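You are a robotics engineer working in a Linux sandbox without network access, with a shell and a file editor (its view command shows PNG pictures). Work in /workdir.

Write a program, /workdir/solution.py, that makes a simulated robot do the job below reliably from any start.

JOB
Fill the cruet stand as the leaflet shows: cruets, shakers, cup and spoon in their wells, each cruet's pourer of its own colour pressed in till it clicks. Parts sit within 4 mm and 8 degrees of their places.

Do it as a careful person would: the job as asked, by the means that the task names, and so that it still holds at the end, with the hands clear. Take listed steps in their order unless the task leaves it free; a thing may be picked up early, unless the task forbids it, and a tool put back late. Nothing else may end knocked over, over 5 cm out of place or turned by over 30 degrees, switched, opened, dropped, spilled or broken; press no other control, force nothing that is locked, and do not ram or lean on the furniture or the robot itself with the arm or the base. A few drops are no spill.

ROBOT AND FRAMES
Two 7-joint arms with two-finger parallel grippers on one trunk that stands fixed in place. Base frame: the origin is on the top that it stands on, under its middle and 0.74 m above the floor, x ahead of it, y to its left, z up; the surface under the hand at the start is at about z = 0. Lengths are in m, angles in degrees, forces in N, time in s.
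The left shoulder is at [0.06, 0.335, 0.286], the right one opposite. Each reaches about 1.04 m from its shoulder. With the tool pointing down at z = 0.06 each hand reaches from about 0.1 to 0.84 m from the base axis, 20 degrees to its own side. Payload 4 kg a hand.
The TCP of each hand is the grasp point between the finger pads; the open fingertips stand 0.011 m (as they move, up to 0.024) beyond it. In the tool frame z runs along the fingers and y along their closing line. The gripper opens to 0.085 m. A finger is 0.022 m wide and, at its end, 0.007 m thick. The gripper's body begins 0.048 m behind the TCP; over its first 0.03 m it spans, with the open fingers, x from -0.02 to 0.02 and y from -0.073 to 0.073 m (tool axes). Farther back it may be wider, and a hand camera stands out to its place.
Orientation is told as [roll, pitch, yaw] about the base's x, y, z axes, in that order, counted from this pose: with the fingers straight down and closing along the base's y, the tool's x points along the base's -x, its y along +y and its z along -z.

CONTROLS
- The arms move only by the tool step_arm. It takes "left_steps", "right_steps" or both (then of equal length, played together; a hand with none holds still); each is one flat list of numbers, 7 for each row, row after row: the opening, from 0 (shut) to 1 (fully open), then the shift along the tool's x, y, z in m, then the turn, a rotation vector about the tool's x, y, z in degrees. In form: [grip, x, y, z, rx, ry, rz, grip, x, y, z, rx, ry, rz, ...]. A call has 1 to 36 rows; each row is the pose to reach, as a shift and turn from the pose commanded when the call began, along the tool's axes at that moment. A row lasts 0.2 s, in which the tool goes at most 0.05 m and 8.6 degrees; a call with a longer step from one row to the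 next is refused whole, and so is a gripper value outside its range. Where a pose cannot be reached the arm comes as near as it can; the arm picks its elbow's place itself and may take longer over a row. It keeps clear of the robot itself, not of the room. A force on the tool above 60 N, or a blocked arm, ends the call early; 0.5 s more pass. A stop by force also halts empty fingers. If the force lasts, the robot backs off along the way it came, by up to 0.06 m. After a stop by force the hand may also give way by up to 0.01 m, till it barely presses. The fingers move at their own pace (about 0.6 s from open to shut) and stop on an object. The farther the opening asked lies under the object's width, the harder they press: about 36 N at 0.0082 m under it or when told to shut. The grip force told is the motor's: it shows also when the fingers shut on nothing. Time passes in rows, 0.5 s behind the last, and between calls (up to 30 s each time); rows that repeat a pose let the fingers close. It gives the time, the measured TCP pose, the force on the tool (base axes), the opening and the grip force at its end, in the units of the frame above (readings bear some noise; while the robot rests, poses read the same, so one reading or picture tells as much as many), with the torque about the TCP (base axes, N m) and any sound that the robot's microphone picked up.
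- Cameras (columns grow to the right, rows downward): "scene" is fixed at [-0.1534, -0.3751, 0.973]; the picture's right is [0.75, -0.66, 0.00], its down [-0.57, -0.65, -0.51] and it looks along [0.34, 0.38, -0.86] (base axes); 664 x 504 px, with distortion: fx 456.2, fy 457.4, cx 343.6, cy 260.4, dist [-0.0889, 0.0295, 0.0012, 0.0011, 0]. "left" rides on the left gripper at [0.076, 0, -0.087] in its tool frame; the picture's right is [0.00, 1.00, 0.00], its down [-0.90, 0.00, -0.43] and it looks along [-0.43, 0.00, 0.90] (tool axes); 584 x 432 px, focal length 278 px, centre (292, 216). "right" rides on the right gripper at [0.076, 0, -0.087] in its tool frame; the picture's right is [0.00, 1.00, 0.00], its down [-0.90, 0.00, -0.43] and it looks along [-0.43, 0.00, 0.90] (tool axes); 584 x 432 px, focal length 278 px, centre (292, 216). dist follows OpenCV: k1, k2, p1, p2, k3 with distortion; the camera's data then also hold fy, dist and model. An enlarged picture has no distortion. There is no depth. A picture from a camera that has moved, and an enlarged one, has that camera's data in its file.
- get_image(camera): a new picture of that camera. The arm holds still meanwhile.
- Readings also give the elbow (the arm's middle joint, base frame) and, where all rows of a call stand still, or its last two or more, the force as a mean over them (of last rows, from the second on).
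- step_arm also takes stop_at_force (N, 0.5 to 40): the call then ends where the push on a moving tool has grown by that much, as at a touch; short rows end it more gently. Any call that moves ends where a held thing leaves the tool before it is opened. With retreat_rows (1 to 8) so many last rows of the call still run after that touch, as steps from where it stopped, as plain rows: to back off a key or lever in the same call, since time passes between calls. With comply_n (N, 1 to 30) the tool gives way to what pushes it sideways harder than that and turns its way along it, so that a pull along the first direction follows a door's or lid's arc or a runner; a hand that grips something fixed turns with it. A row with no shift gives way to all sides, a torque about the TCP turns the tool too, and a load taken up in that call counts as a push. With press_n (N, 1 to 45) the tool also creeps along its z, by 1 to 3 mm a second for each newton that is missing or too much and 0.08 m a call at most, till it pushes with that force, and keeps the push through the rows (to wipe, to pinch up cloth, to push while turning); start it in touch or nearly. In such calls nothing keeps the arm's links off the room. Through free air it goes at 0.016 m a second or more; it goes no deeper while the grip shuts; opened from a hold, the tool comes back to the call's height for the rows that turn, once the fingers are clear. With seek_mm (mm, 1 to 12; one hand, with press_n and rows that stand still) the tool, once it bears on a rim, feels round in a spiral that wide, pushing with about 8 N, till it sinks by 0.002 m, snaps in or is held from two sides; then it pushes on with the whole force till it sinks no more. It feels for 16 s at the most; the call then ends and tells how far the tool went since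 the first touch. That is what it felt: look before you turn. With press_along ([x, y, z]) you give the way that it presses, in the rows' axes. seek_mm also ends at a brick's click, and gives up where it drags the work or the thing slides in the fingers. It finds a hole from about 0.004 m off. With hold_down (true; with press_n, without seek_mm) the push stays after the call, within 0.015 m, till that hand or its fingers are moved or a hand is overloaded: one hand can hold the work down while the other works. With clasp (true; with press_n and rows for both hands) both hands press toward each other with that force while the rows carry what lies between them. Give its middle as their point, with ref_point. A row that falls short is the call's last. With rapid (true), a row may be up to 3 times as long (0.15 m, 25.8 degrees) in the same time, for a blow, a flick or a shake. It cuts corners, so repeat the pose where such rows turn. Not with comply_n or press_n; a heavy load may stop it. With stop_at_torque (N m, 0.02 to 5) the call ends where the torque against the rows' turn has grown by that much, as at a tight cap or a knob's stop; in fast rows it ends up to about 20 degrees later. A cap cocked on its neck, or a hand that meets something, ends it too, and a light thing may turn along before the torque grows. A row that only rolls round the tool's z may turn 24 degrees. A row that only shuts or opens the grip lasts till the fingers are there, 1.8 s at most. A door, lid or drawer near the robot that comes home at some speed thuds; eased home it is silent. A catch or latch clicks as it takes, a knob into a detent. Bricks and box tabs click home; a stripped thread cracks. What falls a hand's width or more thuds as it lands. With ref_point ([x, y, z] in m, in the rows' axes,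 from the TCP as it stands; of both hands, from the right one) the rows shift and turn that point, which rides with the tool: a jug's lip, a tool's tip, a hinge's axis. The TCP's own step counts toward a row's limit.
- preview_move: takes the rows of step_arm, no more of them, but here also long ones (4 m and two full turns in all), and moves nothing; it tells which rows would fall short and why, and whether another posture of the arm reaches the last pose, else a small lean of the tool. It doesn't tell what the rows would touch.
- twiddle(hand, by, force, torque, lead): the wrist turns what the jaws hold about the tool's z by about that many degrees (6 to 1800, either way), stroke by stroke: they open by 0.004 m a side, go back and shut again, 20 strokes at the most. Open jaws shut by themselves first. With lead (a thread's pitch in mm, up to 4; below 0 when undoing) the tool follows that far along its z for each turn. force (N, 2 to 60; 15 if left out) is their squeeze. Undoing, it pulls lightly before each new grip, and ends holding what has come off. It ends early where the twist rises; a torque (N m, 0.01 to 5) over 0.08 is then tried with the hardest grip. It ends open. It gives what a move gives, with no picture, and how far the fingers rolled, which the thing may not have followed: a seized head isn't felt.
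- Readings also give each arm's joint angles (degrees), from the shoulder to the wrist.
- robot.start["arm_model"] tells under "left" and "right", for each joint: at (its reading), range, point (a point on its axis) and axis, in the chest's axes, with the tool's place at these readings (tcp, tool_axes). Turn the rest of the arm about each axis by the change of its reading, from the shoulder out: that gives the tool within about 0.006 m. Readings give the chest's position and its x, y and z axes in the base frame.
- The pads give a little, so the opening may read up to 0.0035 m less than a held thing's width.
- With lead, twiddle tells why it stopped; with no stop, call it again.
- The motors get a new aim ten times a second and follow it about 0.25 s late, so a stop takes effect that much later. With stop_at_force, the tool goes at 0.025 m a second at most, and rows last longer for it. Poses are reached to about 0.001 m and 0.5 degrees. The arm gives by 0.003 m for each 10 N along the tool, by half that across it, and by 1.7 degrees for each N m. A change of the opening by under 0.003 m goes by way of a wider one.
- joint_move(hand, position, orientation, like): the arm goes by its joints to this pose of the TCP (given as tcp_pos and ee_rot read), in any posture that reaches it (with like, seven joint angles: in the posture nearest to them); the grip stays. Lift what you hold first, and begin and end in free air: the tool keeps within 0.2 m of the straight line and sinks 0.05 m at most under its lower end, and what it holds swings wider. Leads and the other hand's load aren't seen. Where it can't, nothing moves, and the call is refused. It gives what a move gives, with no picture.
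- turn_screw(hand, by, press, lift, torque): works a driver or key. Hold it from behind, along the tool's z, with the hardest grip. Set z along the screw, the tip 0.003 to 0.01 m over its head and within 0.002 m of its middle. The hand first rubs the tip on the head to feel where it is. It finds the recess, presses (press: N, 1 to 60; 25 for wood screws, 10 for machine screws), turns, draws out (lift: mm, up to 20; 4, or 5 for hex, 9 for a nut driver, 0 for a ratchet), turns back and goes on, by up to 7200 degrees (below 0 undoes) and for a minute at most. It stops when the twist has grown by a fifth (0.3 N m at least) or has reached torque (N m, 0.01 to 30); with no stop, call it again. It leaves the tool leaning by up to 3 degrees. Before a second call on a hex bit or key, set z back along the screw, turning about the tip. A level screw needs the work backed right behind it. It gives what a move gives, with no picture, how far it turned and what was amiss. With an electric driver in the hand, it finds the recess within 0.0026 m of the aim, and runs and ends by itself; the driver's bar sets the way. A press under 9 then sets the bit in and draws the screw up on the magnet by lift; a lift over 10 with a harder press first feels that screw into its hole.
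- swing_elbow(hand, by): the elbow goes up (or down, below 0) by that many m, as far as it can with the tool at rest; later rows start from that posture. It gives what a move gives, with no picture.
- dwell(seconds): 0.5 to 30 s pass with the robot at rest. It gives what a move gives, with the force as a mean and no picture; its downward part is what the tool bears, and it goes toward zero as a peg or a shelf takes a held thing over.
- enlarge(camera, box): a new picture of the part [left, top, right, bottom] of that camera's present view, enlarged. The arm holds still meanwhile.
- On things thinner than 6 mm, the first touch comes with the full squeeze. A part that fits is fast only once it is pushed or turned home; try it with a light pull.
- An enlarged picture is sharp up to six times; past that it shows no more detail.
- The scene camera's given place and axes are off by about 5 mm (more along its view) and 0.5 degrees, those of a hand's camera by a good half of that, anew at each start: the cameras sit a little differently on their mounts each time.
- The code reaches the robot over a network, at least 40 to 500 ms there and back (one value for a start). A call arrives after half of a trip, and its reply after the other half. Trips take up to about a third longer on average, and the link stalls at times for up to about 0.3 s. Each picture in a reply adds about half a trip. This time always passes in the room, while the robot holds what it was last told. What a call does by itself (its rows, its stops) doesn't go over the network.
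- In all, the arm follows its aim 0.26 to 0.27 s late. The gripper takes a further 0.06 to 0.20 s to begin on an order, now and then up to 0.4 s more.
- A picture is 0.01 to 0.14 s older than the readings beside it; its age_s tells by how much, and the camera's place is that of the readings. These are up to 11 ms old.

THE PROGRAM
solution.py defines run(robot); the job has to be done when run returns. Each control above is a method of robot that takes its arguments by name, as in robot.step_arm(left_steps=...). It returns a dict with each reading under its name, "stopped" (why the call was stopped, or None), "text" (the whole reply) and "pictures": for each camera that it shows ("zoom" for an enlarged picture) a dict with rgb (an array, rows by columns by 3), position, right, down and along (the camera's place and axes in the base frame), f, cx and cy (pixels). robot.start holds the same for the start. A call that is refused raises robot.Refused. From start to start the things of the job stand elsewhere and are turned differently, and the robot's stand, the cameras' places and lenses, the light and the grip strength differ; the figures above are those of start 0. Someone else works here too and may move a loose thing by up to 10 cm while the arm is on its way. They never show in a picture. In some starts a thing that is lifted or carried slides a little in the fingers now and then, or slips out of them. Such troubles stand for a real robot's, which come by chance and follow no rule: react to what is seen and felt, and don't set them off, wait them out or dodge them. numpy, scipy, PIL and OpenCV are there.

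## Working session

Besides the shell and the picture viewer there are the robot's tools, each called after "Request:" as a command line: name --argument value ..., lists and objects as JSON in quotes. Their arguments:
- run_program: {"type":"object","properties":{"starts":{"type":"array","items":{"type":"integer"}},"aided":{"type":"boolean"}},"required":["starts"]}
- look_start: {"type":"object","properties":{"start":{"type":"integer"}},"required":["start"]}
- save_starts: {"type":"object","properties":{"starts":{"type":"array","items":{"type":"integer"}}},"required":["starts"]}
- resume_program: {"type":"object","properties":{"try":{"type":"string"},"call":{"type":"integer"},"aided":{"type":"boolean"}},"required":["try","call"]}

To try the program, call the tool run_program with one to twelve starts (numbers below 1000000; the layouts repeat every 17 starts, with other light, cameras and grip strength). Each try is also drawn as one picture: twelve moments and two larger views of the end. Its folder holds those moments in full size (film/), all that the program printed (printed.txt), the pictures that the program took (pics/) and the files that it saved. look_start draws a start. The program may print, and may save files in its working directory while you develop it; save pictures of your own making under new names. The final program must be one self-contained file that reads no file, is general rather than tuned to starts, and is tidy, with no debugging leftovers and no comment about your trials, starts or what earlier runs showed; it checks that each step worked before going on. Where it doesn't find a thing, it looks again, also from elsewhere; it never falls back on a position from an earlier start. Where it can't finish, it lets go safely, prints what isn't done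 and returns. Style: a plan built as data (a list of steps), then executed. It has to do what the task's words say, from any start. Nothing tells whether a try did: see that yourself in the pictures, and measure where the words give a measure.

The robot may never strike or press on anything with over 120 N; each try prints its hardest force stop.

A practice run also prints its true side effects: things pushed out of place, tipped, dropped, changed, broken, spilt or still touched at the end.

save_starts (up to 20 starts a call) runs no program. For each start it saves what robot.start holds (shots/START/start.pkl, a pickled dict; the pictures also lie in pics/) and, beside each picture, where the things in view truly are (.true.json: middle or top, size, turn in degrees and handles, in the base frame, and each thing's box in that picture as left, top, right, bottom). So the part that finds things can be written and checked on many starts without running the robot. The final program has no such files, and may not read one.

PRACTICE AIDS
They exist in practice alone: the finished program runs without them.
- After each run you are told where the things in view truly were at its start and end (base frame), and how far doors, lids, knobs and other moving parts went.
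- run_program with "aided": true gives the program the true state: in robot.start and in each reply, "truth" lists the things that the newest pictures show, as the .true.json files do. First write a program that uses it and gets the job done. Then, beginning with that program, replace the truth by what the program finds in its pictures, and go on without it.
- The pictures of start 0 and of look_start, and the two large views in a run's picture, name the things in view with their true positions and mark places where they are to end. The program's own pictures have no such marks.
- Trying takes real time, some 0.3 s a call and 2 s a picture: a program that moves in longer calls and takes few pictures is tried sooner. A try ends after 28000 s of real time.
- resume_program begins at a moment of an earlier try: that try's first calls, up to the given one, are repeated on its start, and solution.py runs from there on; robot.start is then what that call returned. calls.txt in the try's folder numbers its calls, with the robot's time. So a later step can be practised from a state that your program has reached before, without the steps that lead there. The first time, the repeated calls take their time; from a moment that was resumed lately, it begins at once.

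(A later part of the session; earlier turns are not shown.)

```bash
cd /workdir && cat dev/p1_base.py dev/p2_shapes.py dev/p3_arm.py
```

```text
"""Fill the cruet stand as its leaflet shows."""
import collections
import itertools

import cv2
import numpy as np
from scipy import ndimage
from scipy.spatial import ConvexHull
from scipy.spatial.transform import Rotation

MM = 0.001
EX, EY, EZ = np.eye(3)
SKEW = np.cross(np.eye(3)[:, None], np.eye(3)).transpose(0, 2, 1)


# ---------------------------------------------------------------- poses

def norm(v):
    return np.sqrt(np.einsum("...i,...i", v, v))


def unit(v):
    v = np.asarray(v, float)
    return v / (norm(v)[..., None] + 1e-12)


def turn(axis, degrees):
    """Rotation matrices about one axis, for one angle or an array of them."""
    k = SKEW @ unit(axis)
    a = np.radians(degrees)[..., None, None]
    return np.eye(3) + np.sin(a) * k + (1 - np.cos(a)) * (k @ k)


def from_vector(v):
    return Rotation.from_rotvec(v).as_matrix()


def to_vector(rotation):
    return Rotation.from_matrix(rotation).as_rotvec()


def angle(a, b):
    return np.degrees(np.arccos(np.clip(np.sum(unit(a) * unit(b), -1), -1, 1)))


def wrap(degrees):
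    return (degrees + 180) % 360 - 180


def frame(position=(0, 0, 0), rotation=np.eye(3)):
    """4 x 4 poses; both arguments may be arrays of many."""
    position, rotation = np.asarray(position, float), np.asarray(rotation, float)
    pose = np.zeros(np.broadcast_shapes(position.shape[:-1], rotation.shape[:-2]) + (4, 4))
    pose[..., :3, :3], pose[..., :3, 3], pose[..., 3, 3] = rotation, position, 1
    return pose


def flat(x, y, yaw=0.0, z=0.0):
    return frame(np.stack(np.broadcast_arrays(x, y, z), -1), turn(EZ, yaw))


def heading(pose):
    return np.degrees(np.arctan2(pose[..., 1, 0], pose[..., 0, 0]))


def inverse(pose):
    back = np.swapaxes(pose[..., :3, :3], -1, -2)
    return frame(-(back @ pose[..., :3, 3:])[..., 0], back)


def carry(pose, points):
    """Points (n x 3) of a frame, in the frame that holds it; for one pose or many."""
    return points @ np.swapaxes(pose[..., :3, :3], -1, -2) + pose[..., None, :3, 3]


def local(pose, points):
    return (points - pose[:3, 3]) @ pose[:3, :3]


def shifted(pose, shift):
    return frame(pose[..., :3, 3] + shift, pose[..., :3, :3])


def between(a, b, share):
    """Poses on the straight way from a to b."""
    share = np.asarray(share, float)[:, None]
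    spin = to_vector(b[:3, :3] @ a[:3, :3].T)
    return frame(a[:3, 3] + share * (b[:3, 3] - a[:3, 3]), from_vector(share * spin) @ a[:3, :3])


def apart(a, b):
    """Distance and angle between two poses."""
    return norm(a[:3, 3] - b[:3, 3]), np.degrees(norm(to_vector(a[:3, :3].T @ b[:3, :3])))


def grid(*axes):
    return np.stack(np.meshgrid(*axes, indexing="ij"), -1).reshape(-1, len(axes))



# ---------------------------------------------------------------- shapes (given in mm)
# An outline is an array (n, 3, 3): for each point its place, its tangent and its outward side.
# A patch is an array (n, 2, 3): points of a surface and their normals.

def ring(count):
    return turn(EZ, np.arange(count) * 360 / count) @ EX


def circle(x, y, z, radius, side=1):
    out = ring(int(np.clip(1.6 * radius, 8, 40)))
    return np.stack([(out * radius + [x, y, z]) * MM, np.cross(EZ, out), side * out], 1)


def line(a, b, out, spacing=8):
    a, b = np.array(a, float), np.array(b, float)
    count = max(2, round(norm(b - a) / spacing))
    places = a + (b - a) * ((np.arange(count) + 0.5) / count)[:, None]
    return np.stack(np.broadcast_arrays(places * MM, unit(b - a), np.array(out, float)), 1)


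def rectangle(x0, x1, y0, y1, z, spacing=8):
    return np.vstack([line((x0, y0, z), (x1, y0, z), -EY, spacing), line((x0, y1, z), (x1, y1, z), EY, spacing),
                      line((x0, y0, z), (x0, y1, z), -EX, spacing), line((x1, y0, z), (x1, y1, z), EX, spacing)])


def patch(places, normals):
    return np.stack(np.broadcast_arrays(np.asarray(places) * MM, np.asarray(normals, float)), 1)


def disc(z, radius):
    return patch(np.vstack([ring(3) * radius * 0.3, ring(9) * radius * 0.8]) + EZ * z, EZ)


def moved(pose, marks):
    """An outline or a patch of a frame, in the frame that holds it."""
    marks = marks @ pose[:3, :3].T
    marks[:, 0] += pose[:3, 3]
    return marks


def beyond(*gaps):
    """Signed distance to a box or cylinder, from the gaps along its own axes."""
    outside = np.sqrt(sum(np.maximum(g, 0) ** 2 for g in gaps))
    return outside + np.minimum(np.maximum.reduce(gaps), 0)


class Shape:
    """A solid, known by its signed distance, points on its skin, and its edges."""

    def __init__(self, skin, edges):
        self.skin, self.edges = skin, edges
        self.centre = (skin.min(0) + skin.max(0)) / 2
        self.reach = norm(skin - self.centre).max()

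    def contains(self, p):
        return self.distance(p) < -0.3 * MM

    def outline(self, eye):
        return self.edges


class Blocks(Shape):
    """Boxes (x0, x1, y0, y1, z0, z1) with upright holes (x, y, radius, floor) in the last one's top."""

    def __init__(self, boxes, holes=(), edges=()):
        top = boxes[-1][5]
        spans = np.reshape(boxes, (-1, 3, 2)) * MM
        self.middles, self.halves = spans.mean(2), (spans[..., 1] - spans[..., 0]) / 2
        self.holes = np.reshape(holes, (-1, 4)) * MM
        super().__init__(np.vstack([grid(*span) for span in spans]), np.vstack(
            [rectangle(*box[:4], box[5]) for box in boxes] + [circle(x, y, top, r, -1) for x, y, r, _ in holes]
            + list(edges)))

    def distance(self, p):
        gap = np.minimum.reduce([beyond(*np.moveaxis(np.abs(p - m) - h, -1, 0))
                                 for m, h in zip(self.middles, self.halves)])
        inside = gap < 0
        if inside.any() and len(self.holes):
            p = p[inside][:, None]
            room = np.minimum(self.holes[:, 2] - norm(p[..., :2] - self.holes[:, :2]), p[..., 2] - self.holes[:, 3])
            gap[inside] = np.maximum(gap[inside], room.max(1))
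        return gap


class Easel(Shape):
    """A sheet that leans back on a prop; its face is towards -y."""

    def __init__(self, half_width, half_depth, ridge, height):
        feet = [(x, y, 0) for x in (-half_width, half_width) for y in (-half_depth, half_depth)]
        tops = [(x, ridge, height) for x in (-half_width, half_width)]
        super().__init__(np.array(feet + tops) * MM, np.vstack(
            [line(feet[0], feet[2], -EY), line(feet[0], tops[0], -EX), line(feet[2], tops[1], EX)]))
        self.planes = ConvexHull(self.skin).equations
        self.face = patch([np.add((x, -half_depth, 0), np.array([0, ridge + half_depth, height]) * up)
                           for x in np.linspace(15 - half_width, half_width - 15, 14) for up in (0.03, 0.2, 0.4)],
                          unit([0, -height, ridge + half_depth]))

    def distance(self, p):
        return (p @ self.planes[:, :3].T + self.planes[:, 3]).max(-1)


class Round(Shape):
    """A turned shape: a profile of (height, radius) and its sharp rims (height, radius, side)."""

    def __init__(self, profile, rims):
        self.z, self.r = np.transpose(profile) * MM
        self.height = self.z[-1] - self.z[0]
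        self.levels = np.arange(self.z[0] + MM, self.z[-1], self.height / 26)
        heights = np.union1d(self.z, self.levels[2::5])
        skin = ring(12) * self.radius(heights)[:, None, None] + EZ * heights[:, None, None]
        super().__init__(skin.reshape(-1, 3), np.vstack([circle(0, 0, *rim) for rim in rims]))

    def radius(self, z):
        return np.interp(z, self.z, self.r, left=0, right=0)

    def slope(self, z):
        return (np.interp(z + 0.3 * MM, self.z, self.r) - np.interp(z - 0.3 * MM, self.z, self.r)) / (0.6 * MM)

    def band(self, *heights):
        """The patch all round at these heights."""
        return np.vstack([patch(ring(8) * self.radius(z * MM) / MM + EZ * z, unit(ring(8) - EZ * self.slope(z * MM)))
                          for z in heights])

    def distance(self, p):
        rho, z = np.hypot(p[..., 0], p[..., 1]), p[..., 2]
        return np.minimum.reduce([
            beyond(rho - np.interp(z, [z0, z1], [r0, r1]), np.maximum(z0 - z, z - z1))
            for z0, z1, r0, r1 in zip(self.z, self.z[1:], self.r, self.r[1:]) if z1 - z0 > MM])

    def contains(self, p):
        return np.hypot(p[..., 0], p[..., 1]) < self.radius(p[..., 2]) - 0.15 * MM

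    def outline(self, eye):
        z = self.levels[::int(np.clip(0.9 / (norm(unit(eye)[:2]) + 1e-6), 1, 6))]
        r, slope = self.radius(z), self.slope(z)
        cosine = (r + slope * (eye[2] - z)) / (norm(eye[:2]) + 1e-9)
        z, r, slope, cosine = (np.tile(v[np.abs(cosine) < 0.97], 2) for v in (z, r, slope, cosine))
        a = np.arctan2(eye[1], eye[0]) + np.arccos(cosine) * np.repeat([1, -1], len(z) // 2)
        out = np.stack([np.cos(a), np.sin(a), 0 * a], 1)
        places = out * r[:, None] + EZ * z[:, None]
        normals = unit(out - EZ * slope[:, None])
        return np.vstack([np.stack([places, unit(np.cross(normals, eye - places)), normals], 1), self.edges])


class Spoon(Shape):
    """The handle runs along z from its tip; the bowl opens towards -y."""

    def __init__(self):
        self.bowl = Round([(-16.5, 8), (-13, 14), (-7, 19.5), (0, 22.5)], [(0, 22.5, 1)])
        self.seat = frame(np.array([0, -1.5, 110.5]) * MM, turn(EX, 90))
        self.handle = Blocks([(-7, 7, -1, 1, 0, 88)])
        spine = [(0, 0, z) for z in range(6, 88, 8)]
        self.face = np.vstack([patch(spine, -EY), patch(spine[::2], EY), moved(self.seat, disc(0, 21)),
                               moved(self.seat, self.bowl.band(-15))])
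        super().__init__(
            np.vstack([grid([-7, 7], [-1, 1], np.linspace(0, 88, 9)) * MM, carry(self.seat, self.bowl.skin[::2])]),
            np.vstack([line((-7, -1, 3), (-7, -1, 87), -EX, 3.5), line((7, -1, 3), (7, -1, 87), EX, 3.5),
                       line((-5, -1, 0), (5, -1, 0), -EZ, 2)]))

    def distance(self, p):
        return np.minimum(self.handle.distance(p), self.bowl.distance(local(self.seat, p)))

    def contains(self, p):
        return (self.handle.distance(p) < -0.8 * MM) | self.bowl.contains(local(self.seat, p))

    def outline(self, eye):
        return np.vstack([self.edges, moved(self.seat, self.bowl.outline(local(self.seat, eye)))])


STAND_TOP, WELL_FLOOR = 38, 14
WELLS = {"oil cruet": (-100.5, 42, 23), "balsamic cruet": (-33.5, 42, 23), "lemon cruet": (33.5, 42, 23),
         "syrup cruet": (100.5, 42, 23), "salt shaker": (36, -30, 18.5), "pepper shaker": (100, -30, 18.5),
         "cup": (-94, -36, 26.6)}
SLOT = (-26, -30)
STAND = Blocks([(-135, 135, -75, 75, 0, STAND_TOP)], [(*well, WELL_FLOOR) for well in WELLS.values()],
               [rectangle(SLOT[0] - 8, SLOT[0] + 8, SLOT[1] - 2, SLOT[1] + 2, STAND_TOP, 4)])
BOARD = Blocks([(-125, 125, -125, 125, 0, 12)])
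DRYING_BOARD = Blocks([(-125, 125, -125, 125, 0, 12), (45, 105, 10, 50, 12, 36), (-112, 112, -100, -58, 12, 36)],
                      [(x, -79, 8.7, 12) for x in (-81.5, -27.2, 27.2, 81.5)])
LEAFLET = Easel(210, 96.5, 35, 265)
CRUET = Round([(0, 19), (3, 22), (79, 22), (88, 20.3), (98, 15.7), (104, 13.1), (118, 13.1)],
              [(118, 13.0, 1), (118, 8.6, -1), (0, 19, 1), (3, 22, 1)])
POURER = Round([(0, 5.3), (3, 7.7), (13.99, 7.7), (14, 13.5), (26, 13.1), (28, 11), (30, 4.8), (58, 3)],
               [(14, 13.5, 1), (26, 13.1, 1), (58, 3, 1), (0, 5.3, 1)])
SHAKER = Round([(0, 15.3), (2, 17.4), (65, 17.5), (67.5, 14), (69, 7)], [(2, 17.4, 1), (55, 17.5, 1), (65, 17.5, 1)])
CUP = Round([(0, 21.3), (2, 23.4), (56, 28.8)], [(56, 28.6, 1), (1, 22.6, 1)])
SPOON = Spoon()


# ---------------------------------------------------------------- the robot's own body
# A capsule is a row of two end points and a radius.

HANDS = ("left", "right")
DOWN = np.diag([-1.0, 1.0, -1.0])
FULL_OPENING = 85 * MM
TRUNK = np.array([(0, 0, 10, 0, 0, 40, 52), (50, -12, 102, -95, -12, 102, 24), (50, 12, 102, -95, 12, 102, 24),
                  (0, 0, 110, -190, 0, 800, 20)]) * MM


def other(hand):
    return HANDS[hand == "left"]


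def fingertip(width):
    """How far the fingertips stand beyond the TCP at this opening."""
    return np.sqrt((57.15 * MM) ** 2 - (width / 2 - 6 * MM) ** 2) - 33.15 * MM


def finger_capsules(width):
    h, t = width / 2 / MM, fingertip(width) / MM
    bend_y, bend_z = np.interp(h, [0, 42.5], [56, 62]), np.interp(h, [0, 42.5], [-60, -88])
    one = np.array(
        [(x, h + 3.5, t - 3, x, h + 3.5, t - 36, 3.5) for x in (-8, 0, 8)]
        + [(x, h + 7, t - 14, x, h + 9, t - 38, 6) for x in (-5.5, 5.5)]
        + [(x, h + 9, t - 45, x, 13, -72, 8) for x in (-11, 11)]
        + [(0, h + 12, t - 44, 0, h + 22, t - 50, 11), (0, h + 22, t - 50, 0, bend_y, bend_z, 11),
           (0, bend_y, bend_z, 0, 31, -88, 11)])
    return np.vstack([one, one * [1, -1, 1, 1, -1, 1, 1]]) * MM


PALM = np.array([(0, -24, -68, 0, 24, -68, 21), (0, -24, -88, 0, 24, -88, 23), (0, 0, -120, 0, 0, -150, 42),
                 (-41, 0, -92, -41, 0, -105, 20)]) * MM
CAMERA_BODY = np.array([(81, 0, -97, 50, 0, -120, 22), (56, -28, -150, 56, 28, -150, 27)]) * MM


BULK = np.array([(0, -50, -70, 0, 50, -70, 28), (0, 0, 0, 0, 0, -150, 40), (75, 0, -100, 50, 0, -150, 38)]) * MM


def placed(pose, capsules):
    return np.hstack([carry(pose, capsules[:, :3]), carry(pose, capsules[:, 3:6]), capsules[:, 6:]])


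def beads(capsules):
    """Spheres (rows of a centre and a radius) that fill capsules."""
    rows = []
    for capsule in capsules:
        a, b, radius = capsule[:3], capsule[3:6], capsule[6]
        count = int(np.ceil(norm(b - a) / max(radius, 7 * MM))) + 1
        rows.append(np.column_stack([np.linspace(a, b, count), np.full(count, radius)]))
    return np.vstack(rows)


def hand_beads(width):
    """The gripper as spheres, with a margin on its body."""
    return np.vstack([beads(finger_capsules(width)), beads(np.vstack([PALM, CAMERA_BODY])) + [0, 0, 0, 5 * MM]])


class Kinematics:
    """One arm's joints; every method takes many postures at once."""
    LINK_RADII = np.array([52, 56, 50, 46]) * MM

    def __init__(self, start, hand):
        model = start["arm_model"][hand]
        chest = frame(start["chest position"], np.transpose(start["chest axes"]))
        self.rest, self.limits = np.array(model["at"]), np.array(model["range"])
        self.points = carry(chest, np.array(model["point"]))
        self.axes = unit(model["axis"]) @ chest[:3, :3].T
        self.tool = chest @ frame(model["tcp"], np.transpose(model["tool_axes"]))
        points, axes, self.upright = self.forward(np.zeros(7))
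        self.signs = np.sign(axes @ (EY + EZ))
        self.shoulder = np.append(points[0, :2], points[1, 2])
        self.upper, self.fore, self.hand = np.diff([*points[1::2, 2], self.upright[2, 3]])

    def forward(self, q):
        """Points on the joints' axes, these axes, and the tool's pose."""
        a, skews = np.radians(q - self.rest)[..., None, None], np.moveaxis(SKEW @ self.axes.T, -1, 0)
        spins = np.eye(3) + np.sin(a) * skews + (1 - np.cos(a)) * (skews @ skews)
        moves = frame(self.points - (spins @ self.points[..., None])[..., 0], spins)
        for i in range(1, 7):
            moves[..., i, :, :] = moves[..., i - 1, :, :] @ moves[..., i, :, :]
        points, axes = ((moves[..., :3, :3] @ v[..., None])[..., 0] for v in (self.points, self.axes))
        return points + moves[..., :3, 3], axes, moves[..., 6, :, :] @ self.tool

    def skeleton(self, q):
        """Foot, shoulder, elbow, wrist and flange, and the tool's pose."""
        points, _, tool = self.forward(q)
        fixed = np.broadcast_to([self.shoulder * [1, 1, 0], self.shoulder], q.shape[:-1] + (2, 3))
        flange = carry(tool, np.array([[0, 0, -0.16]]))
        return np.concatenate([fixed, points[..., 3:6:2, :], flange], -2), tool

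    def capsules(self, q):
        joints = self.skeleton(q)[0]
        return np.column_stack([joints[:-1], joints[1:], self.LINK_RADII])

    def follow(self, q, goal, rounds=3):
        """The postures that the arm slides into on its way from q to nearby tool poses."""
        for _ in range(rounds):
            points, axes, tool = self.forward(q)
            rates = np.concatenate([np.cross(axes, tool[..., None, :3, 3] - points), axes], -1)
            error = np.concatenate([goal[..., :3, 3] - tool[..., :3, 3],
                                    np.cross(tool[..., :3, :3], goal[..., :3, :3], axis=-2).sum(-1) / 2], -1)
            pull = np.linalg.solve(np.swapaxes(rates, -1, -2) @ rates + 1e-5 * np.eye(6), error[..., None])
            q = q + np.degrees(rates @ pull)[..., 0]
        return q

    def slack(self, q):
        """Degrees left to the nearest joint limit."""
        return np.minimum(q - self.limits[:, 0], self.limits[:, 1] - q).min(-1)

    def may_reach(self, goal):
        span = norm(goal[..., :3, 3] - self.hand * goal[..., :3, 2] - self.shoulder)
        return (span > 0.25) & (span < self.upper + self.fore - 0.012)

    def postures(self, goal, swings=np.arange(-75, 76, 15)):
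        """All postures for one tool pose, with the elbow swung by these angles from the top."""
        if not self.may_reach(goal):
            return np.zeros((0, 7))
        wrist = goal[:3, 3] - self.hand * goal[:3, 2] - self.shoulder
        span, along = norm(wrist), unit(wrist)
        foot = (self.upper ** 2 - self.fore ** 2 + span ** 2) / (2 * span)
        top = unit(EZ - along[2] * along) * np.sqrt(self.upper ** 2 - foot ** 2)
        elbow = foot * along + turn(along, swings) @ top

        def aim(direction, side):
            return (np.degrees(np.arctan2(side * direction[:, 1], side * direction[:, 0])),
                    side * angle(direction, EZ))

        found = []
        for shoulder_side, wrist_side in itertools.product((1, -1), repeat=2):
            q1, q2 = aim(elbow, shoulder_side)
            spin = turn(EZ, q1) @ turn(EY, q2)
            q3, q4 = aim(np.einsum("nji,nj->ni", spin, wrist - elbow), 1)
            left = np.swapaxes(spin @ turn(EZ, q3) @ turn(EY, q4), 1, 2) @ goal[:3, :3] @ self.upright[:3, :3].T
            q5, q6 = aim(left[:, :, 2], wrist_side)
            q7 = aim(left[:, 2] * [-1, 1, 1], wrist_side)[0]
            found.append(np.stack([q1, q2, q3, q4, q5, q6, q7], 1) * self.signs)
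        q = np.vstack(found)
        q = self.follow(q[self.slack(q) > 0], goal, 2)
        return q[(self.slack(q) > 3) & (norm(self.forward(q)[2][:, :3, 3] - goal[:3, 3]) < MM)]
```

```bash
cd /workdir && cat dev/p4_vision.py dev/p5_find.py
```

```text
# ---------------------------------------------------------------- pictures

class Thing:
    """A shape with patches of known tone (the first is the most telling) and, once found, a pose."""

    def __init__(self, name, shape, paint, pose=None):
        self.name, self.shape, self.paint, self.pose = name, shape, paint, pose
        if pose is not None:
            self.centre, self.skin = carry(pose, shape.centre[None])[0], carry(pose, shape.skin)
            self.low, self.high = self.skin.min(0) - MM, self.skin.max(0) + MM

    def at(self, pose):
        return Thing(self.name, self.shape, self.paint, pose)

    def spun(self, spin, shift=0):
        """The thing turned about its centre, and shifted."""
        return self.at(frame(self.centre + shift, spin) @ shifted(self.pose, -self.centre))

    def distance(self, points):
        return self.shape.distance(local(self.pose, points))


# A tone is a band of colours from dark to bright, each as log(red / green), log(green / blue) and
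# log(green) less those of the stand's wood, and the band's spread in the first two.
TONES = {
    "table": ((-0.12, 0.01, 0.0), (-0.24, -0.15, 0.95), 0.015, 0.035),
    "bamboo": ((-0.05, 0.19, -0.3), (-0.11, 0.04, 0.65), 0.012, 0.04),
    "walnut": ((0.07, 0.16, -0.8), (-0.05, -0.1, 0.35), 0.015, 0.06),
    "green": ((-0.36, 0.24, -0.45), (-0.36, 0.1, 0.4), 0.04, 0.1),
    "purple": ((0.12, -0.48, -0.9), (0.02, -0.4, 0.2), 0.06, 0.08),
    "yellow": ((-0.12, 0.72, 0.0), (-0.16, 0.52, 0.85), 0.025, 0.15),
    "orange": ((0.28, 0.44, -0.35), (0.17, 0.12, 0.4), 0.03, 0.11),
    "steel": ((-0.17, -0.12, -0.5), (-0.37, -0.38, 1.1), 0.015, 0.07),
    "white": ((-0.22, -0.17, 0.25), (-0.33, -0.31, 1.0), 0.015, 0.04),
    "black": ((-0.17, -0.08, -1.1), (-0.2, -0.1, -0.1), 0.02, 0.15),
}
BACKGROUND = {"table": 2.0, "bamboo": 1.0, "walnut": 1.0}
TONE_CELL, TONE_LOW, TONE_CELLS = np.array([0.0125, 0.025, 0.08]), np.array([-0.3, -0.4, 2.9]), (104, 88, 36)


def colour(rgb):
    logs = np.log(rgb + 8)
    return np.stack([logs[..., 0] - logs[..., 1], logs[..., 1] - logs[..., 2], logs[..., 1]], -1)


def tone_cells(rgb):
    cells = ((colour(rgb) - TONE_LOW) / TONE_CELL).astype(int)
    return np.ravel_multi_index(np.moveaxis(cells, -1, 0), TONE_CELLS, mode="clip")


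class Lens:
    """A hand camera: where it sits on its gripper, how far its focal length is off, and how it shows colours."""

    def __init__(self, picture, tool):
        axes = np.transpose([picture["right"], picture["down"], picture["along"]])
        self.mount = inverse(tool) @ frame(picture["position"], Rotation.from_matrix(axes).as_matrix())
        self.size, self.focal = np.array(picture["rgb"].shape[1::-1]), picture["f"]
        self.stretch, self.palette = 1.0, {}

    def pixels(self, tool, points):
        seen = local(tool @ self.mount, points)
        return self.size / 2 + self.focal * seen[:, :2] / np.maximum(seen[:, 2:], 0.02)

    def balance(self, wood, doubt=1.0):
        """Tabulate how likely each colour is each tone, given the colour that the stand's wood has here."""
        random, counts = np.random.default_rng(0), {}
        for name, (dark, bright, red_spread, blue_spread) in TONES.items():
            share, (red, blue, light) = random.random((60000, 1)), random.normal(size=(3, 60000)) * doubt
            blue *= blue_spread
            band = wood + dark + share * np.subtract(bright, dark)
            red, blue, green = (band + np.column_stack([red * red_spread + 0.3 * blue, blue, 0.06 * light])).T
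            rgb = np.clip(np.exp(np.column_stack([green + red, green, green - blue])) - 8, 0, 255)
            cells = np.bincount(tone_cells(rgb), minlength=np.prod(TONE_CELLS)).reshape(TONE_CELLS)
            counts[name] = ndimage.gaussian_filter(cells.astype(np.float32), 0.8).ravel()
        for name, count in counts.items():
            rivals = sum(counts[rival] * weight for rival, weight in BACKGROUND.items() if rival != name)
            self.palette[name] = count / (count + rivals + 0.3)


def sample(image, pixels):
    pixels = np.nan_to_num(pixels).astype(np.float32)
    values = cv2.remap(image, pixels.reshape(len(pixels), -1, 2), None, cv2.INTER_LINEAR, borderMode=cv2.BORDER_REPLICATE)
    return values.reshape(pixels.shape[:-1] + image.shape[2:])


class View:
    """One picture of a hand camera, with the robot's own body masked out."""
    CONTRAST = np.array([[0.2, 0.3, 0.1], [1.0, -1.0, 0.0], [0.0, 0.8, -0.8]], np.float32)
    AROUND = unit([p for p in grid(*[(-1, 0, 1)] * 3) if p.any()])

    def __init__(self, picture, lens, tool, body):
        self.lens, self.tool, self.focal = lens, tool, picture["f"]
        self.middle = np.array([picture["cx"], picture["cy"]]) - 0.5
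        self.rgb = cv2.GaussianBlur(np.asarray(picture["rgb"], np.float32), (0, 0), 0.8)
        self.features = self.rgb @ self.CONTRAST.T * np.float32(150 / np.percentile(self.rgb[..., 1], 75))
        self.body, self.cells = body, tone_cells(self.rgb)
        self.mask()

    def mask(self):
        self.open = np.zeros(self.rgb.shape[:2], np.uint8)
        self.open[3:-3, 3:-3] = 1
        for capsule in self.body:
            self.paint_over(self.open, np.linspace(capsule[:3], capsule[3:6], 6)[:, None] + self.AROUND * capsule[6] * 1.08)
        self.open = cv2.erode(self.open, np.ones((5, 5), np.uint8))

    def paint_over(self, mask, points):
        points = points[local(self.pose, points)[..., 2] > 0.02]
        if len(points) > 2:
            cv2.fillConvexPoly(mask, cv2.convexHull(np.rint(self.project(points)).astype(np.int32)), 0)

    @property
    def pose(self):
        return self.tool @ self.lens.mount

    @property
    def f(self):
        return self.focal * self.lens.stretch

    def tone(self, name):
        return self.lens.palette[name][self.cells]

    def cell_at(self, points):
        return tone_cells(sample(self.rgb, self.project(points)))

    def project(self, points):
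        seen = local(self.pose, points)
        return self.middle + self.f * seen[..., :2] / np.maximum(seen[..., 2:], 1e-3)

    def sees(self, points, things=()):
        """Which points lie in the open part of the picture with none of the things before them."""
        if not len(points):
            return np.zeros(0, bool)
        free = sample(self.open, self.project(points)) > 0
        rays = unit(self.pose[:3, 3] - points)
        if things:
            offsets = np.array([thing.centre for thing in things])[:, None] - points
            reaches, tops = np.transpose([(thing.shape.reach, thing.high[2]) for thing in things])[..., None]
            middles = np.sum(offsets * rays, -1)
            halves = np.sqrt(np.maximum(reaches ** 2 - np.sum(offsets ** 2, -1) + middles ** 2, 0))
            tests = (halves > 0) & (middles + halves > 2 * MM) & ((points[:, 2] < tops) | (rays[:, 2] < 0))
            for thing, middle, half, test in zip(things, middles, halves, tests):
                if (test := test & free).any():
                    near, far = np.maximum(middle - half, 1.5 * MM)[test, None], (middle + half)[test, None]
                    probes = points[test, None] + (near * (far / near) ** np.linspace(0, 1, 24))[..., None] * rays[test, None]
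                    free[test] = ~thing.shape.contains(local(thing.pose, probes)).any(1)
        return free

    def outline(self, thing, others=()):
        """The thing's edges that show here: places, pixels, outward directions and pixels per metre."""
        edges = moved(thing.pose, thing.shape.outline(local(thing.pose, self.pose[:3, 3])))
        edges = edges[self.sees(edges[:, 0], [thing, *others])]
        pixels = self.project(edges[:, 0])
        along, outward = (self.project(edges[:, 0] + 1e-4 * edges[:, i]) - pixels for i in (1, 2))
        normals = unit(along[:, ::-1] * [1, -1])
        normals *= np.where(np.sum(normals * outward, 1) < 0, -1, 1)[:, None]
        return edges[:, 0], pixels, normals, self.f / local(self.pose, edges[:, 0])[:, 2]

    def edge_near(self, pixels, normals, reach):
        """How far along each normal the best edge lies (pixels), and how clear it is (0 to 1)."""
        steps = np.linspace(-1.2, 1.2, 19)
        middles = pixels[:, None] + (steps * reach[:, None])[..., None] * normals[:, None]
        half = (np.maximum(reach * 0.1, 0.9)[:, None] * normals)[:, None]
        strength = norm(sample(self.features, middles + half) - sample(self.features, middles - half))
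        before, here, after = strength[:, :-2], strength[:, 1:-1], strength[:, 2:]
        worth = (here >= before) * (here >= after) * here / (here + 12) * np.exp(-steps[1:-1] ** 2)
        best = worth.argmax(1)
        before, here, after, worth = (v[np.arange(len(best)), best] for v in (before, here, after, worth))
        between_steps = np.clip((after - before) / (4 * here - 2 * before - 2 * after + 1e-6), -0.5, 0.5)
        return (steps[best + 1] + between_steps * (steps[1] - steps[0])) * reach, (worth > 0) * here / (here + 8)


def fit(thing, views, freedom, reaches, others=(), lens=None):
    """The thing moved till its edges meet those in the pictures.

    freedom holds one shift and turn (base axes, about the thing's centre) in each column, as large as
    is likely. The edges are sought within each of the reaches in turn. A given lens is adjusted too.
    """
    lens_freedom = np.array([4 * MM] * 3 + [0.01] * 3 + [0.01]) if lens else np.zeros(0)
    gone = np.zeros(freedom.shape[1] + len(lens_freedom))
    for reach in reaches:
        rates, misses, weights, scales = [], [], [], []
        for view in views:
            places, pixels, normals, density = view.outline(thing, others)
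            if not len(places):
                continue
            span = np.maximum(reach * density, 1.5)
            miss, clear = view.edge_near(pixels, normals, span)
            radial = np.sum(normals * (pixels - view.middle), 1)
            slope = np.column_stack([normals, -radial / view.f]) * density[:, None]
            pull = slope @ view.pose[:3, :3].T
            rate = np.hstack([pull, np.cross(places - thing.centre, pull)]) @ freedom
            if lens:
                own = np.column_stack([-slope, -np.cross(local(view.pose, places), slope), radial])
                rate = np.hstack([rate, own * lens_freedom * (view.lens is lens)])
            rates.append(rate), misses.append(miss), scales.append(0.3 * span)
            weights.append(clear / (1.0 + (0.3 * span) ** 2))
        if not rates:
            break
        rates, misses, weights, scales = map(np.concatenate, (rates, misses, weights, scales))
        step = np.zeros(len(gone))
        for softness in (3, 1.5, 1, 1):
            trust = weights / (1 + ((misses - rates @ step) / (softness * scales)) ** 2) ** 2
            step = np.linalg.solve((rates.T * trust) @ rates + np.eye(len(gone)), (rates.T * trust) @ misses - gone)
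        gone += step
        twist = freedom @ step[:freedom.shape[1]]
        thing = thing.spun(from_vector(twist[3:]), twist[:3])
        if lens:
            change = step[freedom.shape[1]:] * lens_freedom
            lens.mount = lens.mount @ frame(change[:3], from_vector(change[3:6]))
            lens.stretch *= 1 + change[6]
    return thing


def leeway(shift, lift, tilt, yaw):
    """A freedom for fit: sideways and upward in mm, tilting and turning in degrees."""
    return np.diag([shift * MM, shift * MM, lift * MM, *np.radians([tilt, tilt, yaw])])


# ---------------------------------------------------------------- finding things

TABLE = np.array([[0.0, -0.8], [0.76, 0.8]])
WIDE_SEARCH = np.array([16, 12, 8, 6, 4, 3]) * MM
NEAR_SEARCH = np.array([7, 5, 3.5, 2.5, 1.5]) * MM
FINE_SEARCH = np.array([2.5, 1.5, 1, 1]) * MM
FAINT, CLEAR = 0.14, 0.28


def by_worth(entries):
    return max(entries, key=lambda entry: entry[0])


def support(thing, views, others):
    """How well the pictures bear out the thing's edges and its tones, from 0 to 1."""
    edges, tones = np.zeros(2), np.zeros((len(thing.paint), 2))
    for view in views:
        _, pixels, normals, density = view.outline(thing, others)
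        if len(pixels) < 5:
            continue
        middles = pixels[:, None] + normals[:, None] * (np.maximum(0.6 * MM * density, 0.8)[:, None] * [-1, 0, 1])[..., None]
        across, along = (norm(sample(view.features, middles + way[:, None]) - sample(view.features, middles - way[:, None]))
                         for way in (normals, normals[:, ::-1] * [1, -1]))
        edges += density.mean() * np.array([np.clip((across - along) / (across + 8), 0, 1).max(1).sum(), len(pixels)])
        for total, (tone, marks) in zip(tones, thing.paint):
            places, outward = moved(thing.pose, marks).transpose(1, 0, 2)
            facing = np.maximum(np.sum(outward * unit(view.pose[:3, 3] - places), 1) - 0.25, 0) ** 2
            facing *= density.mean() * view.sees(places + 0.5 * MM * outward, [thing, *others])
            total += [facing @ view.lens.palette[tone][view.cell_at(places)], facing.sum()]
    shares = 0.2 + 0.8 * tones[:, 0] / (tones[:, 1] + 20)
    return edges[0] / (edges[1] + 5000) * np.exp(np.average(np.log(shares), weights=(tones[:, 1] + 1) ** 0.6))


class Votes:
    """For a lattice of points: in what share of the pictures each shows a tone."""

    def __init__(self, views, tones, region, heights, step, covered=()):
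        self.low, self.step = np.append(region[0], heights[0]), step
        size = tuple(int(n) for n in (region[1] - region[0]) / step + 1)
        totals = np.zeros((len(heights), size[1], size[0], len(tones) + 1), np.float32)
        for view in views:
            free = view.open.copy()
            for thing in covered:
                view.paint_over(free, thing.skin)
            layers = np.dstack([view.tone(tone) * free for tone in tones] + [free]).astype(np.float32)
            layers = cv2.GaussianBlur(layers, (0, 0), 0.3 * step * view.f / max(view.pose[2, 3], 0.15))
            camera = np.array([[view.f, 0, view.middle[0]], [0, view.f, view.middle[1]], [0, 0, 1]]) @ view.pose[:3, :3].T
            for total, z in zip(totals, heights):
                plane = camera @ np.column_stack([EX * step, EY * step, np.append(region[0], z) - view.pose[:3, 3]])
                total += cv2.warpPerspective(layers, plane, size, flags=cv2.INTER_LINEAR | cv2.WARP_INVERSE_MAP)
        self.shares = {tone: (totals[..., i] / (totals[..., -1] + 0.4)).T.copy() for i, tone in enumerate(tones)}

    def at(self, tone, points):
        cells = np.rint((points - self.low) / self.step).astype(np.int32)
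        return self.shares[tone].ravel()[np.ravel_multi_index(np.moveaxis(cells, -1, 0), self.shares[tone].shape, mode="clip")]

    def peaks(self, tone, count):
        """The places of the clearest small blots."""
        shares = self.shares[tone]
        blots = (ndimage.gaussian_filter(shares, (2.5, 2.5, 1.5)) - ndimage.gaussian_filter(shares, (7, 7, 0))).max(2)
        x, y = np.nonzero((blots == ndimage.maximum_filter(blots, 7)) & (blots > max(0.04, 0.25 * blots.max())))
        return self.low[:2] + self.step * np.column_stack([x, y])[np.argsort(-blots[x, y])[:count]]

    def best(self, marks, halo, poses):
        """Of these poses, the one that puts the marks on their tones and the halo off the first, with its worth."""
        poses = poses.reshape(-1, 4, 4)
        worth = sum(self.at(tone, carry(poses, points)).sum(1) for tone, points in marks)
        worth = worth / sum(len(points) for _, points in marks) - self.at(marks[0][0], carry(poses, halo)).mean(1)
        return worth.max(), poses[worth.argmax()]


def find_furniture(thing, views, others):
    """A large thing that stands flat on the table at its likeliest place, after its support."""
    tone, places = thing.paint[0][0], thing.paint[0][1][:, 0]
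    low, high = places.min(0) / MM - 28, places.max(0) / MM + 28
    halo = rectangle(low[0], high[0], low[1], high[1], low[2] + 28, 30)[:, 0]
    faces_robot = thing.shape is LEAFLET
    if faces_robot:
        halo = halo[halo[:, 1] < places[:, 1].min()]
    votes = Votes(views, [tone], TABLE, np.arange(places[:, 2].min(), places[:, 2].max() + 8 * MM, 8 * MM), 8 * MM, others)
    spots = grid(np.arange(0.13, 0.7, 0.02), np.arange(-0.5, 0.5, 0.02),
                 np.arange(-120, -59, 10) if faces_robot else np.arange(0, 180, 15))
    nudges = flat(*grid(*[np.arange(-5, 6) * 4 * MM] * 2, np.arange(-12, 13, 2)).T)
    found = []
    for _ in range(2):
        pose = votes.best([(tone, places)], halo, flat(*spots.T))[1]
        spots = spots[norm(spots[:, :2] - pose[:2, 3]) > 0.2]
        pose = votes.best([(tone, places)], halo, pose @ nudges)[1]
        for yaw in [0] if faces_robot else [0, 90, 180, 270]:
            guess = fit(thing.at(pose @ flat(0, 0, yaw)), views, leeway(15, 0, 0, 5), WIDE_SEARCH, others)
            found.append((support(guess, views, others), guess))
    return by_worth(found)


def table_ends(views):
    """The y of the wall on the right and of the table's left end: the two long edges that run ahead."""
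    ys = np.arange(-0.95, 0.95, 0.003)
    points = grid(np.arange(0.1, 0.62, 0.01), ys, [0]).reshape(-1, len(ys), 3)
    total, count = 0, 0.5
    for view in views:
        seen, features = (sample(image, view.project(points)) for image in (view.open, view.features))
        seen = seen[:, 4:] * seen[:, :-4]
        total, count = total + seen * norm(features[:, 4:] - features[:, :-4]), count + seen
    strength, ys = np.percentile(total / count, 30, axis=0), ys[2:-2]
    return ys[np.argmax(strength * (ys < -0.35))], ys[np.argmax(strength * (ys > 0.35))]


def clearance(points, things, most=0.09):
    """Distance from points to the table and to the things on it."""
    gaps = np.minimum(points[..., 2], most)
    low, high = points.reshape(-1, 3).min(0, initial=9) - most, points.reshape(-1, 3).max(0, initial=-9) + most
    for thing in things:
        if (thing.low < high).all() and (thing.high > low).all():
            near = ((points > thing.low - most) & (points < thing.high + most)).all(-1)
            gaps[near] = np.minimum(gaps[near], thing.distance(points[near]))
    return gaps


def ground(places, things):
    """The height of the table's or the furniture's top at these places."""
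    furniture = [thing for thing in things if isinstance(thing.shape, Blocks)]
    column = (places * [1, 1, 0])[..., None, :] + EZ * np.arange(1, STAND_TOP, 2)[:, None] * MM
    return np.sum(clearance(column, furniture, MM) < 0, -1) * 2 * MM


def unrest(thing, others):
    """How far the thing is sunk into others, or could still drop or tip."""
    gaps = clearance(thing.skin, others, 0.04)
    behind = np.maximum(ring(8) @ (thing.centre - thing.skin).T, 0)
    return max(-gaps.min(), (gaps + 0.3 * behind).min(1).max())


def merit(thing, views, others):
    odds = 0.9 if thing.shape is SPOON and thing.pose[2, 1] > 0.5 else 1
    return odds * support(thing, views, others) / (1 + (max(unrest(thing, others) - 2.5 * MM, 0) / (10 * MM)) ** 2)


def showing(views, thing, count=5):
    """The nearest of the views that show the thing."""
    views = [view for view in views if view.sees(thing.skin).mean() > 0.5]
    return sorted(views, key=lambda view: norm(view.pose[:3, 3] - thing.centre) / view.f)[:count]


def settle(thing, views, others, reaches=NEAR_SEARCH):
    """A loose thing fitted to the pictures, upright on what is under it if it stands, after its merit."""
    free = fit(thing, views, leeway(6, 5, 10, 10), reaches, others)
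    best = merit(free, views, others), free
    if thing.shape is not SPOON and angle(free.pose[:3, 2], EZ) < 25:
        standing = thing.at(flat(*free.centre[:2], heading(free.pose), ground(free.centre, others)))
        standing = fit(standing, views, leeway(6, 0, 0, 0), reaches, others)
        if (worth := merit(standing, views, others)) > 0.92 * best[0]:
            return worth, standing
    return best


def polish(thing, views, others):
    """The best of settling a thing either way round, also from a little along its axis."""
    found = []
    for reverse in (False, True):
        if reverse and thing.shape is SPOON:
            thing = thing.at(thing.pose @ frame(0 * EX, turn(EZ, 180)))
        elif reverse:
            thing = thing.spun(turn(np.cross(thing.pose[:3, 2], EZ) + 1e-3 * EX, 180))
        for slide in (0, -8 * MM, 8 * MM):
            found.append(settle(thing.at(shifted(thing.pose, slide * thing.pose[:3, 2])), views, others))
    return by_worth(found)


def leaning(tilts, step=15, roll=0):
    """Attitudes whose z leans by these angles, to every side; at no roll their -y looks upward."""
    return np.vstack([turn(EZ, np.arange(0, 360, step)) @ turn(EX, -tilt) @ turn(EZ, roll) for tilt in tilts])


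def attitudes(shape):
    """Groups of attitudes that a loose thing may rest in."""
    if shape is SPOON:
        return [leaning((64, 73, 82), 7.5), leaning((91, 102), 7.5), leaning((80, 92), 7.5, 180)]
    groups = [np.eye(3)[None], leaning((83, 90, 97)), leaning((20,), 30), leaning((45, 65), 20)]
    return groups + [turn(EX, 180)[None]] * (shape is not POURER)


def find_part(part, views, others, region):
    """A loose part at its likeliest place, after its merit."""
    shape, tones = part.shape, [tone for tone, _ in part.paint]
    votes = Votes(views, tones, region, np.arange(2, 126, 4) * MM, 4 * MM,
                  [thing for thing in others if not isinstance(thing.shape, Blocks)])
    marks = [(tone, patches[:, 0] - 0.08 * shape.reach * patches[:, 1] * (shape is not SPOON)) for tone, patches in part.paint]
    anchor = SPOON.seat[:3, 3] if shape is SPOON else marks[0][1].mean(0)
    halo = shape.centre + np.random.default_rng(0).uniform(-1, 1, (6000, 3)) * (shape.reach + 9 * MM)
    halo = halo[np.argsort(np.abs(shape.distance(halo) - 9 * MM))[:40]]
    guesses = []
    for peak in votes.peaks(tones[0], 12):
        corner = np.append(peak - 0.16, 0)
        relief = ground(corner + grid(*[np.arange(54) * 6 * MM] * 2, [0]), others).reshape(54, 54)
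        relief = ndimage.minimum_filter(relief, 3)

        def resting(spot, step, spins):
            poses = frame(np.append(spot, 0) + grid(*[np.arange(-2, 3) * step] * 2, [0])[:, None], spins) @ frame(-anchor)
            skin = carry(poses, shape.skin[::2])
            x, y = np.moveaxis(np.clip(np.rint((skin - corner)[..., :2] / (6 * MM)).astype(int), 0, 53), -1, 0)
            return shifted(poses, EZ * (relief[x, y] - skin[..., 2]).max(-1)[..., None])

        for spins in attitudes(shape):
            worth, pose = votes.best(marks, halo, resting(peak, shape.reach / 5, spins))
            guesses.append(votes.best(marks, halo, resting(carry(pose, anchor[None])[0, :2], 3.5 * MM, spins)))
    guesses.sort(key=lambda guess: -guess[0])
    guesses = [part.at(pose) for worth, pose in guesses[:14] if worth > 0.4 * guesses[0][0]]
    if not guesses:
        return 0.0, part
    part = by_worth(settle(guess, showing(views, guess), others) for guess in guesses)[1]
    views = showing(views, part)
    best = polish(part, views, others)
    if best[0] < CLEAR:
        pivot = np.vstack([points for _, points in marks]).mean(0)
        for spin in leaning((20, 50, 88), 30):
            guess = part.at(frame(carry(part.pose, pivot[None])[0], spin) @ frame(-pivot))
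            guess = part.at(shifted(guess.pose, EZ * (ground(guess.centre, others) - guess.skin[:, 2].min())))
            best = by_worth([best, settle(guess, views, others, WIDE_SEARCH[1:])])
        best = polish(best[1], views, others)
    return best


def find_parts(parts, views, others, region):
    """Several loose parts; where two claim one place, the one that fits it better gets it."""
    found = [(*find_part(part, views, others, region), len(others)) for part in parts]
    others, accepted = list(others), []
    while found:
        found.sort(key=lambda entry: entry[0])
        worth, part, known = found.pop()
        rivals = others[known:]
        if rivals and worth > 0 and (worth < CLEAR or clearance((part.skin + part.centre) / 2, rivals).min() < 0):
            found.append((*find_part(part, views, others, region), len(others)))
        elif worth > FAINT:
            accepted.append(part)
            others.append(part)
    return accepted


def labelled(cruet, views, others):
    """The cruet turned about its axis so that its label lies towards its -y, and how plainly the label shows."""
    out = ring(360)
    points = carry(cruet.pose, ((22.3 * out[:, None] + EZ * np.array([42, 50.5, 65.5, 74])[:, None]) * MM).reshape(-1, 3))
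    paler, weights = np.zeros(360), np.zeros(360)
    for view in views:
        sight = view.pose[:3, 3] - points[1::4]
        weight = np.maximum(np.sum(out @ cruet.pose[:3, :3].T * unit(sight), 1) - 0.2, 0) * view.f / norm(sight)
        weight *= view.sees(points, [cruet, *others]).reshape(360, 4).all(1)
        blue = np.log(sample(view.rgb, view.project(points))[:, 2] + 8).reshape(360, 4)
        paler += weight * np.clip((blue[:, 1:3].mean(1) - blue[:, ::3].mean(1)) / 0.3 - 1, -1, 1)
        weights += weight
    shown = np.minimum(weights / 150, 1)
    evidence = paler / (weights + 1e-6) * shown
    window = ndimage.gaussian_filter1d(ndimage.uniform_filter1d(evidence, 121, mode="wrap"), 1.5, mode="wrap")
    window += 0.01 * ndimage.gaussian_filter1d(evidence, 40, mode="wrap")
    middle = np.argmax(window)
    return cruet.at(cruet.pose @ flat(0, 0, middle + 90.0)), window[middle]


CRUETS = {"oil cruet": "green", "balsamic cruet": "purple", "lemon cruet": "yellow", "syrup cruet": "orange"}


def all_things():
    wood = patch(grid(np.linspace(-122, 122, 9), [-64, -38, -14, 22, 42, 64], [STAND_TOP]), EZ)
    bamboo = patch(grid(*[np.linspace(-112, 112, 6)] * 2, [12]), EZ)
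    furniture = [Thing("stand", STAND, [("walnut", wood)]), Thing("drying board", DRYING_BOARD, [("bamboo", bamboo)]),
                 Thing("bamboo board", BOARD, [("bamboo", bamboo)]), Thing("leaflet", LEAFLET, [("white", LEAFLET.face)])]
    parts = [Thing(name, CRUET, [(tone, CRUET.band(10, 25, 40, 76, 86, 96, 110))]) for name, tone in CRUETS.items()]
    parts += [Thing(tone + " pourer", POURER, [(tone, POURER.band(17, 22, 27, 29)), ("black", POURER.band(7))])
              for tone in CRUETS.values()]
    parts += [Thing(name, SHAKER, [("steel", np.vstack([disc(68, 14), SHAKER.band(60)])), (tone, SHAKER.band(5, 20, 34, 51))])
              for name, tone in (("salt shaker", "white"), ("pepper shaker", "black"))]
    parts += [Thing("cup", CUP, [("steel", np.vstack([disc(56, 27), disc(56, 18), CUP.band(28)]))]),
              Thing("spoon", SPOON, [("steel", SPOON.face)])]
    return furniture, parts
```

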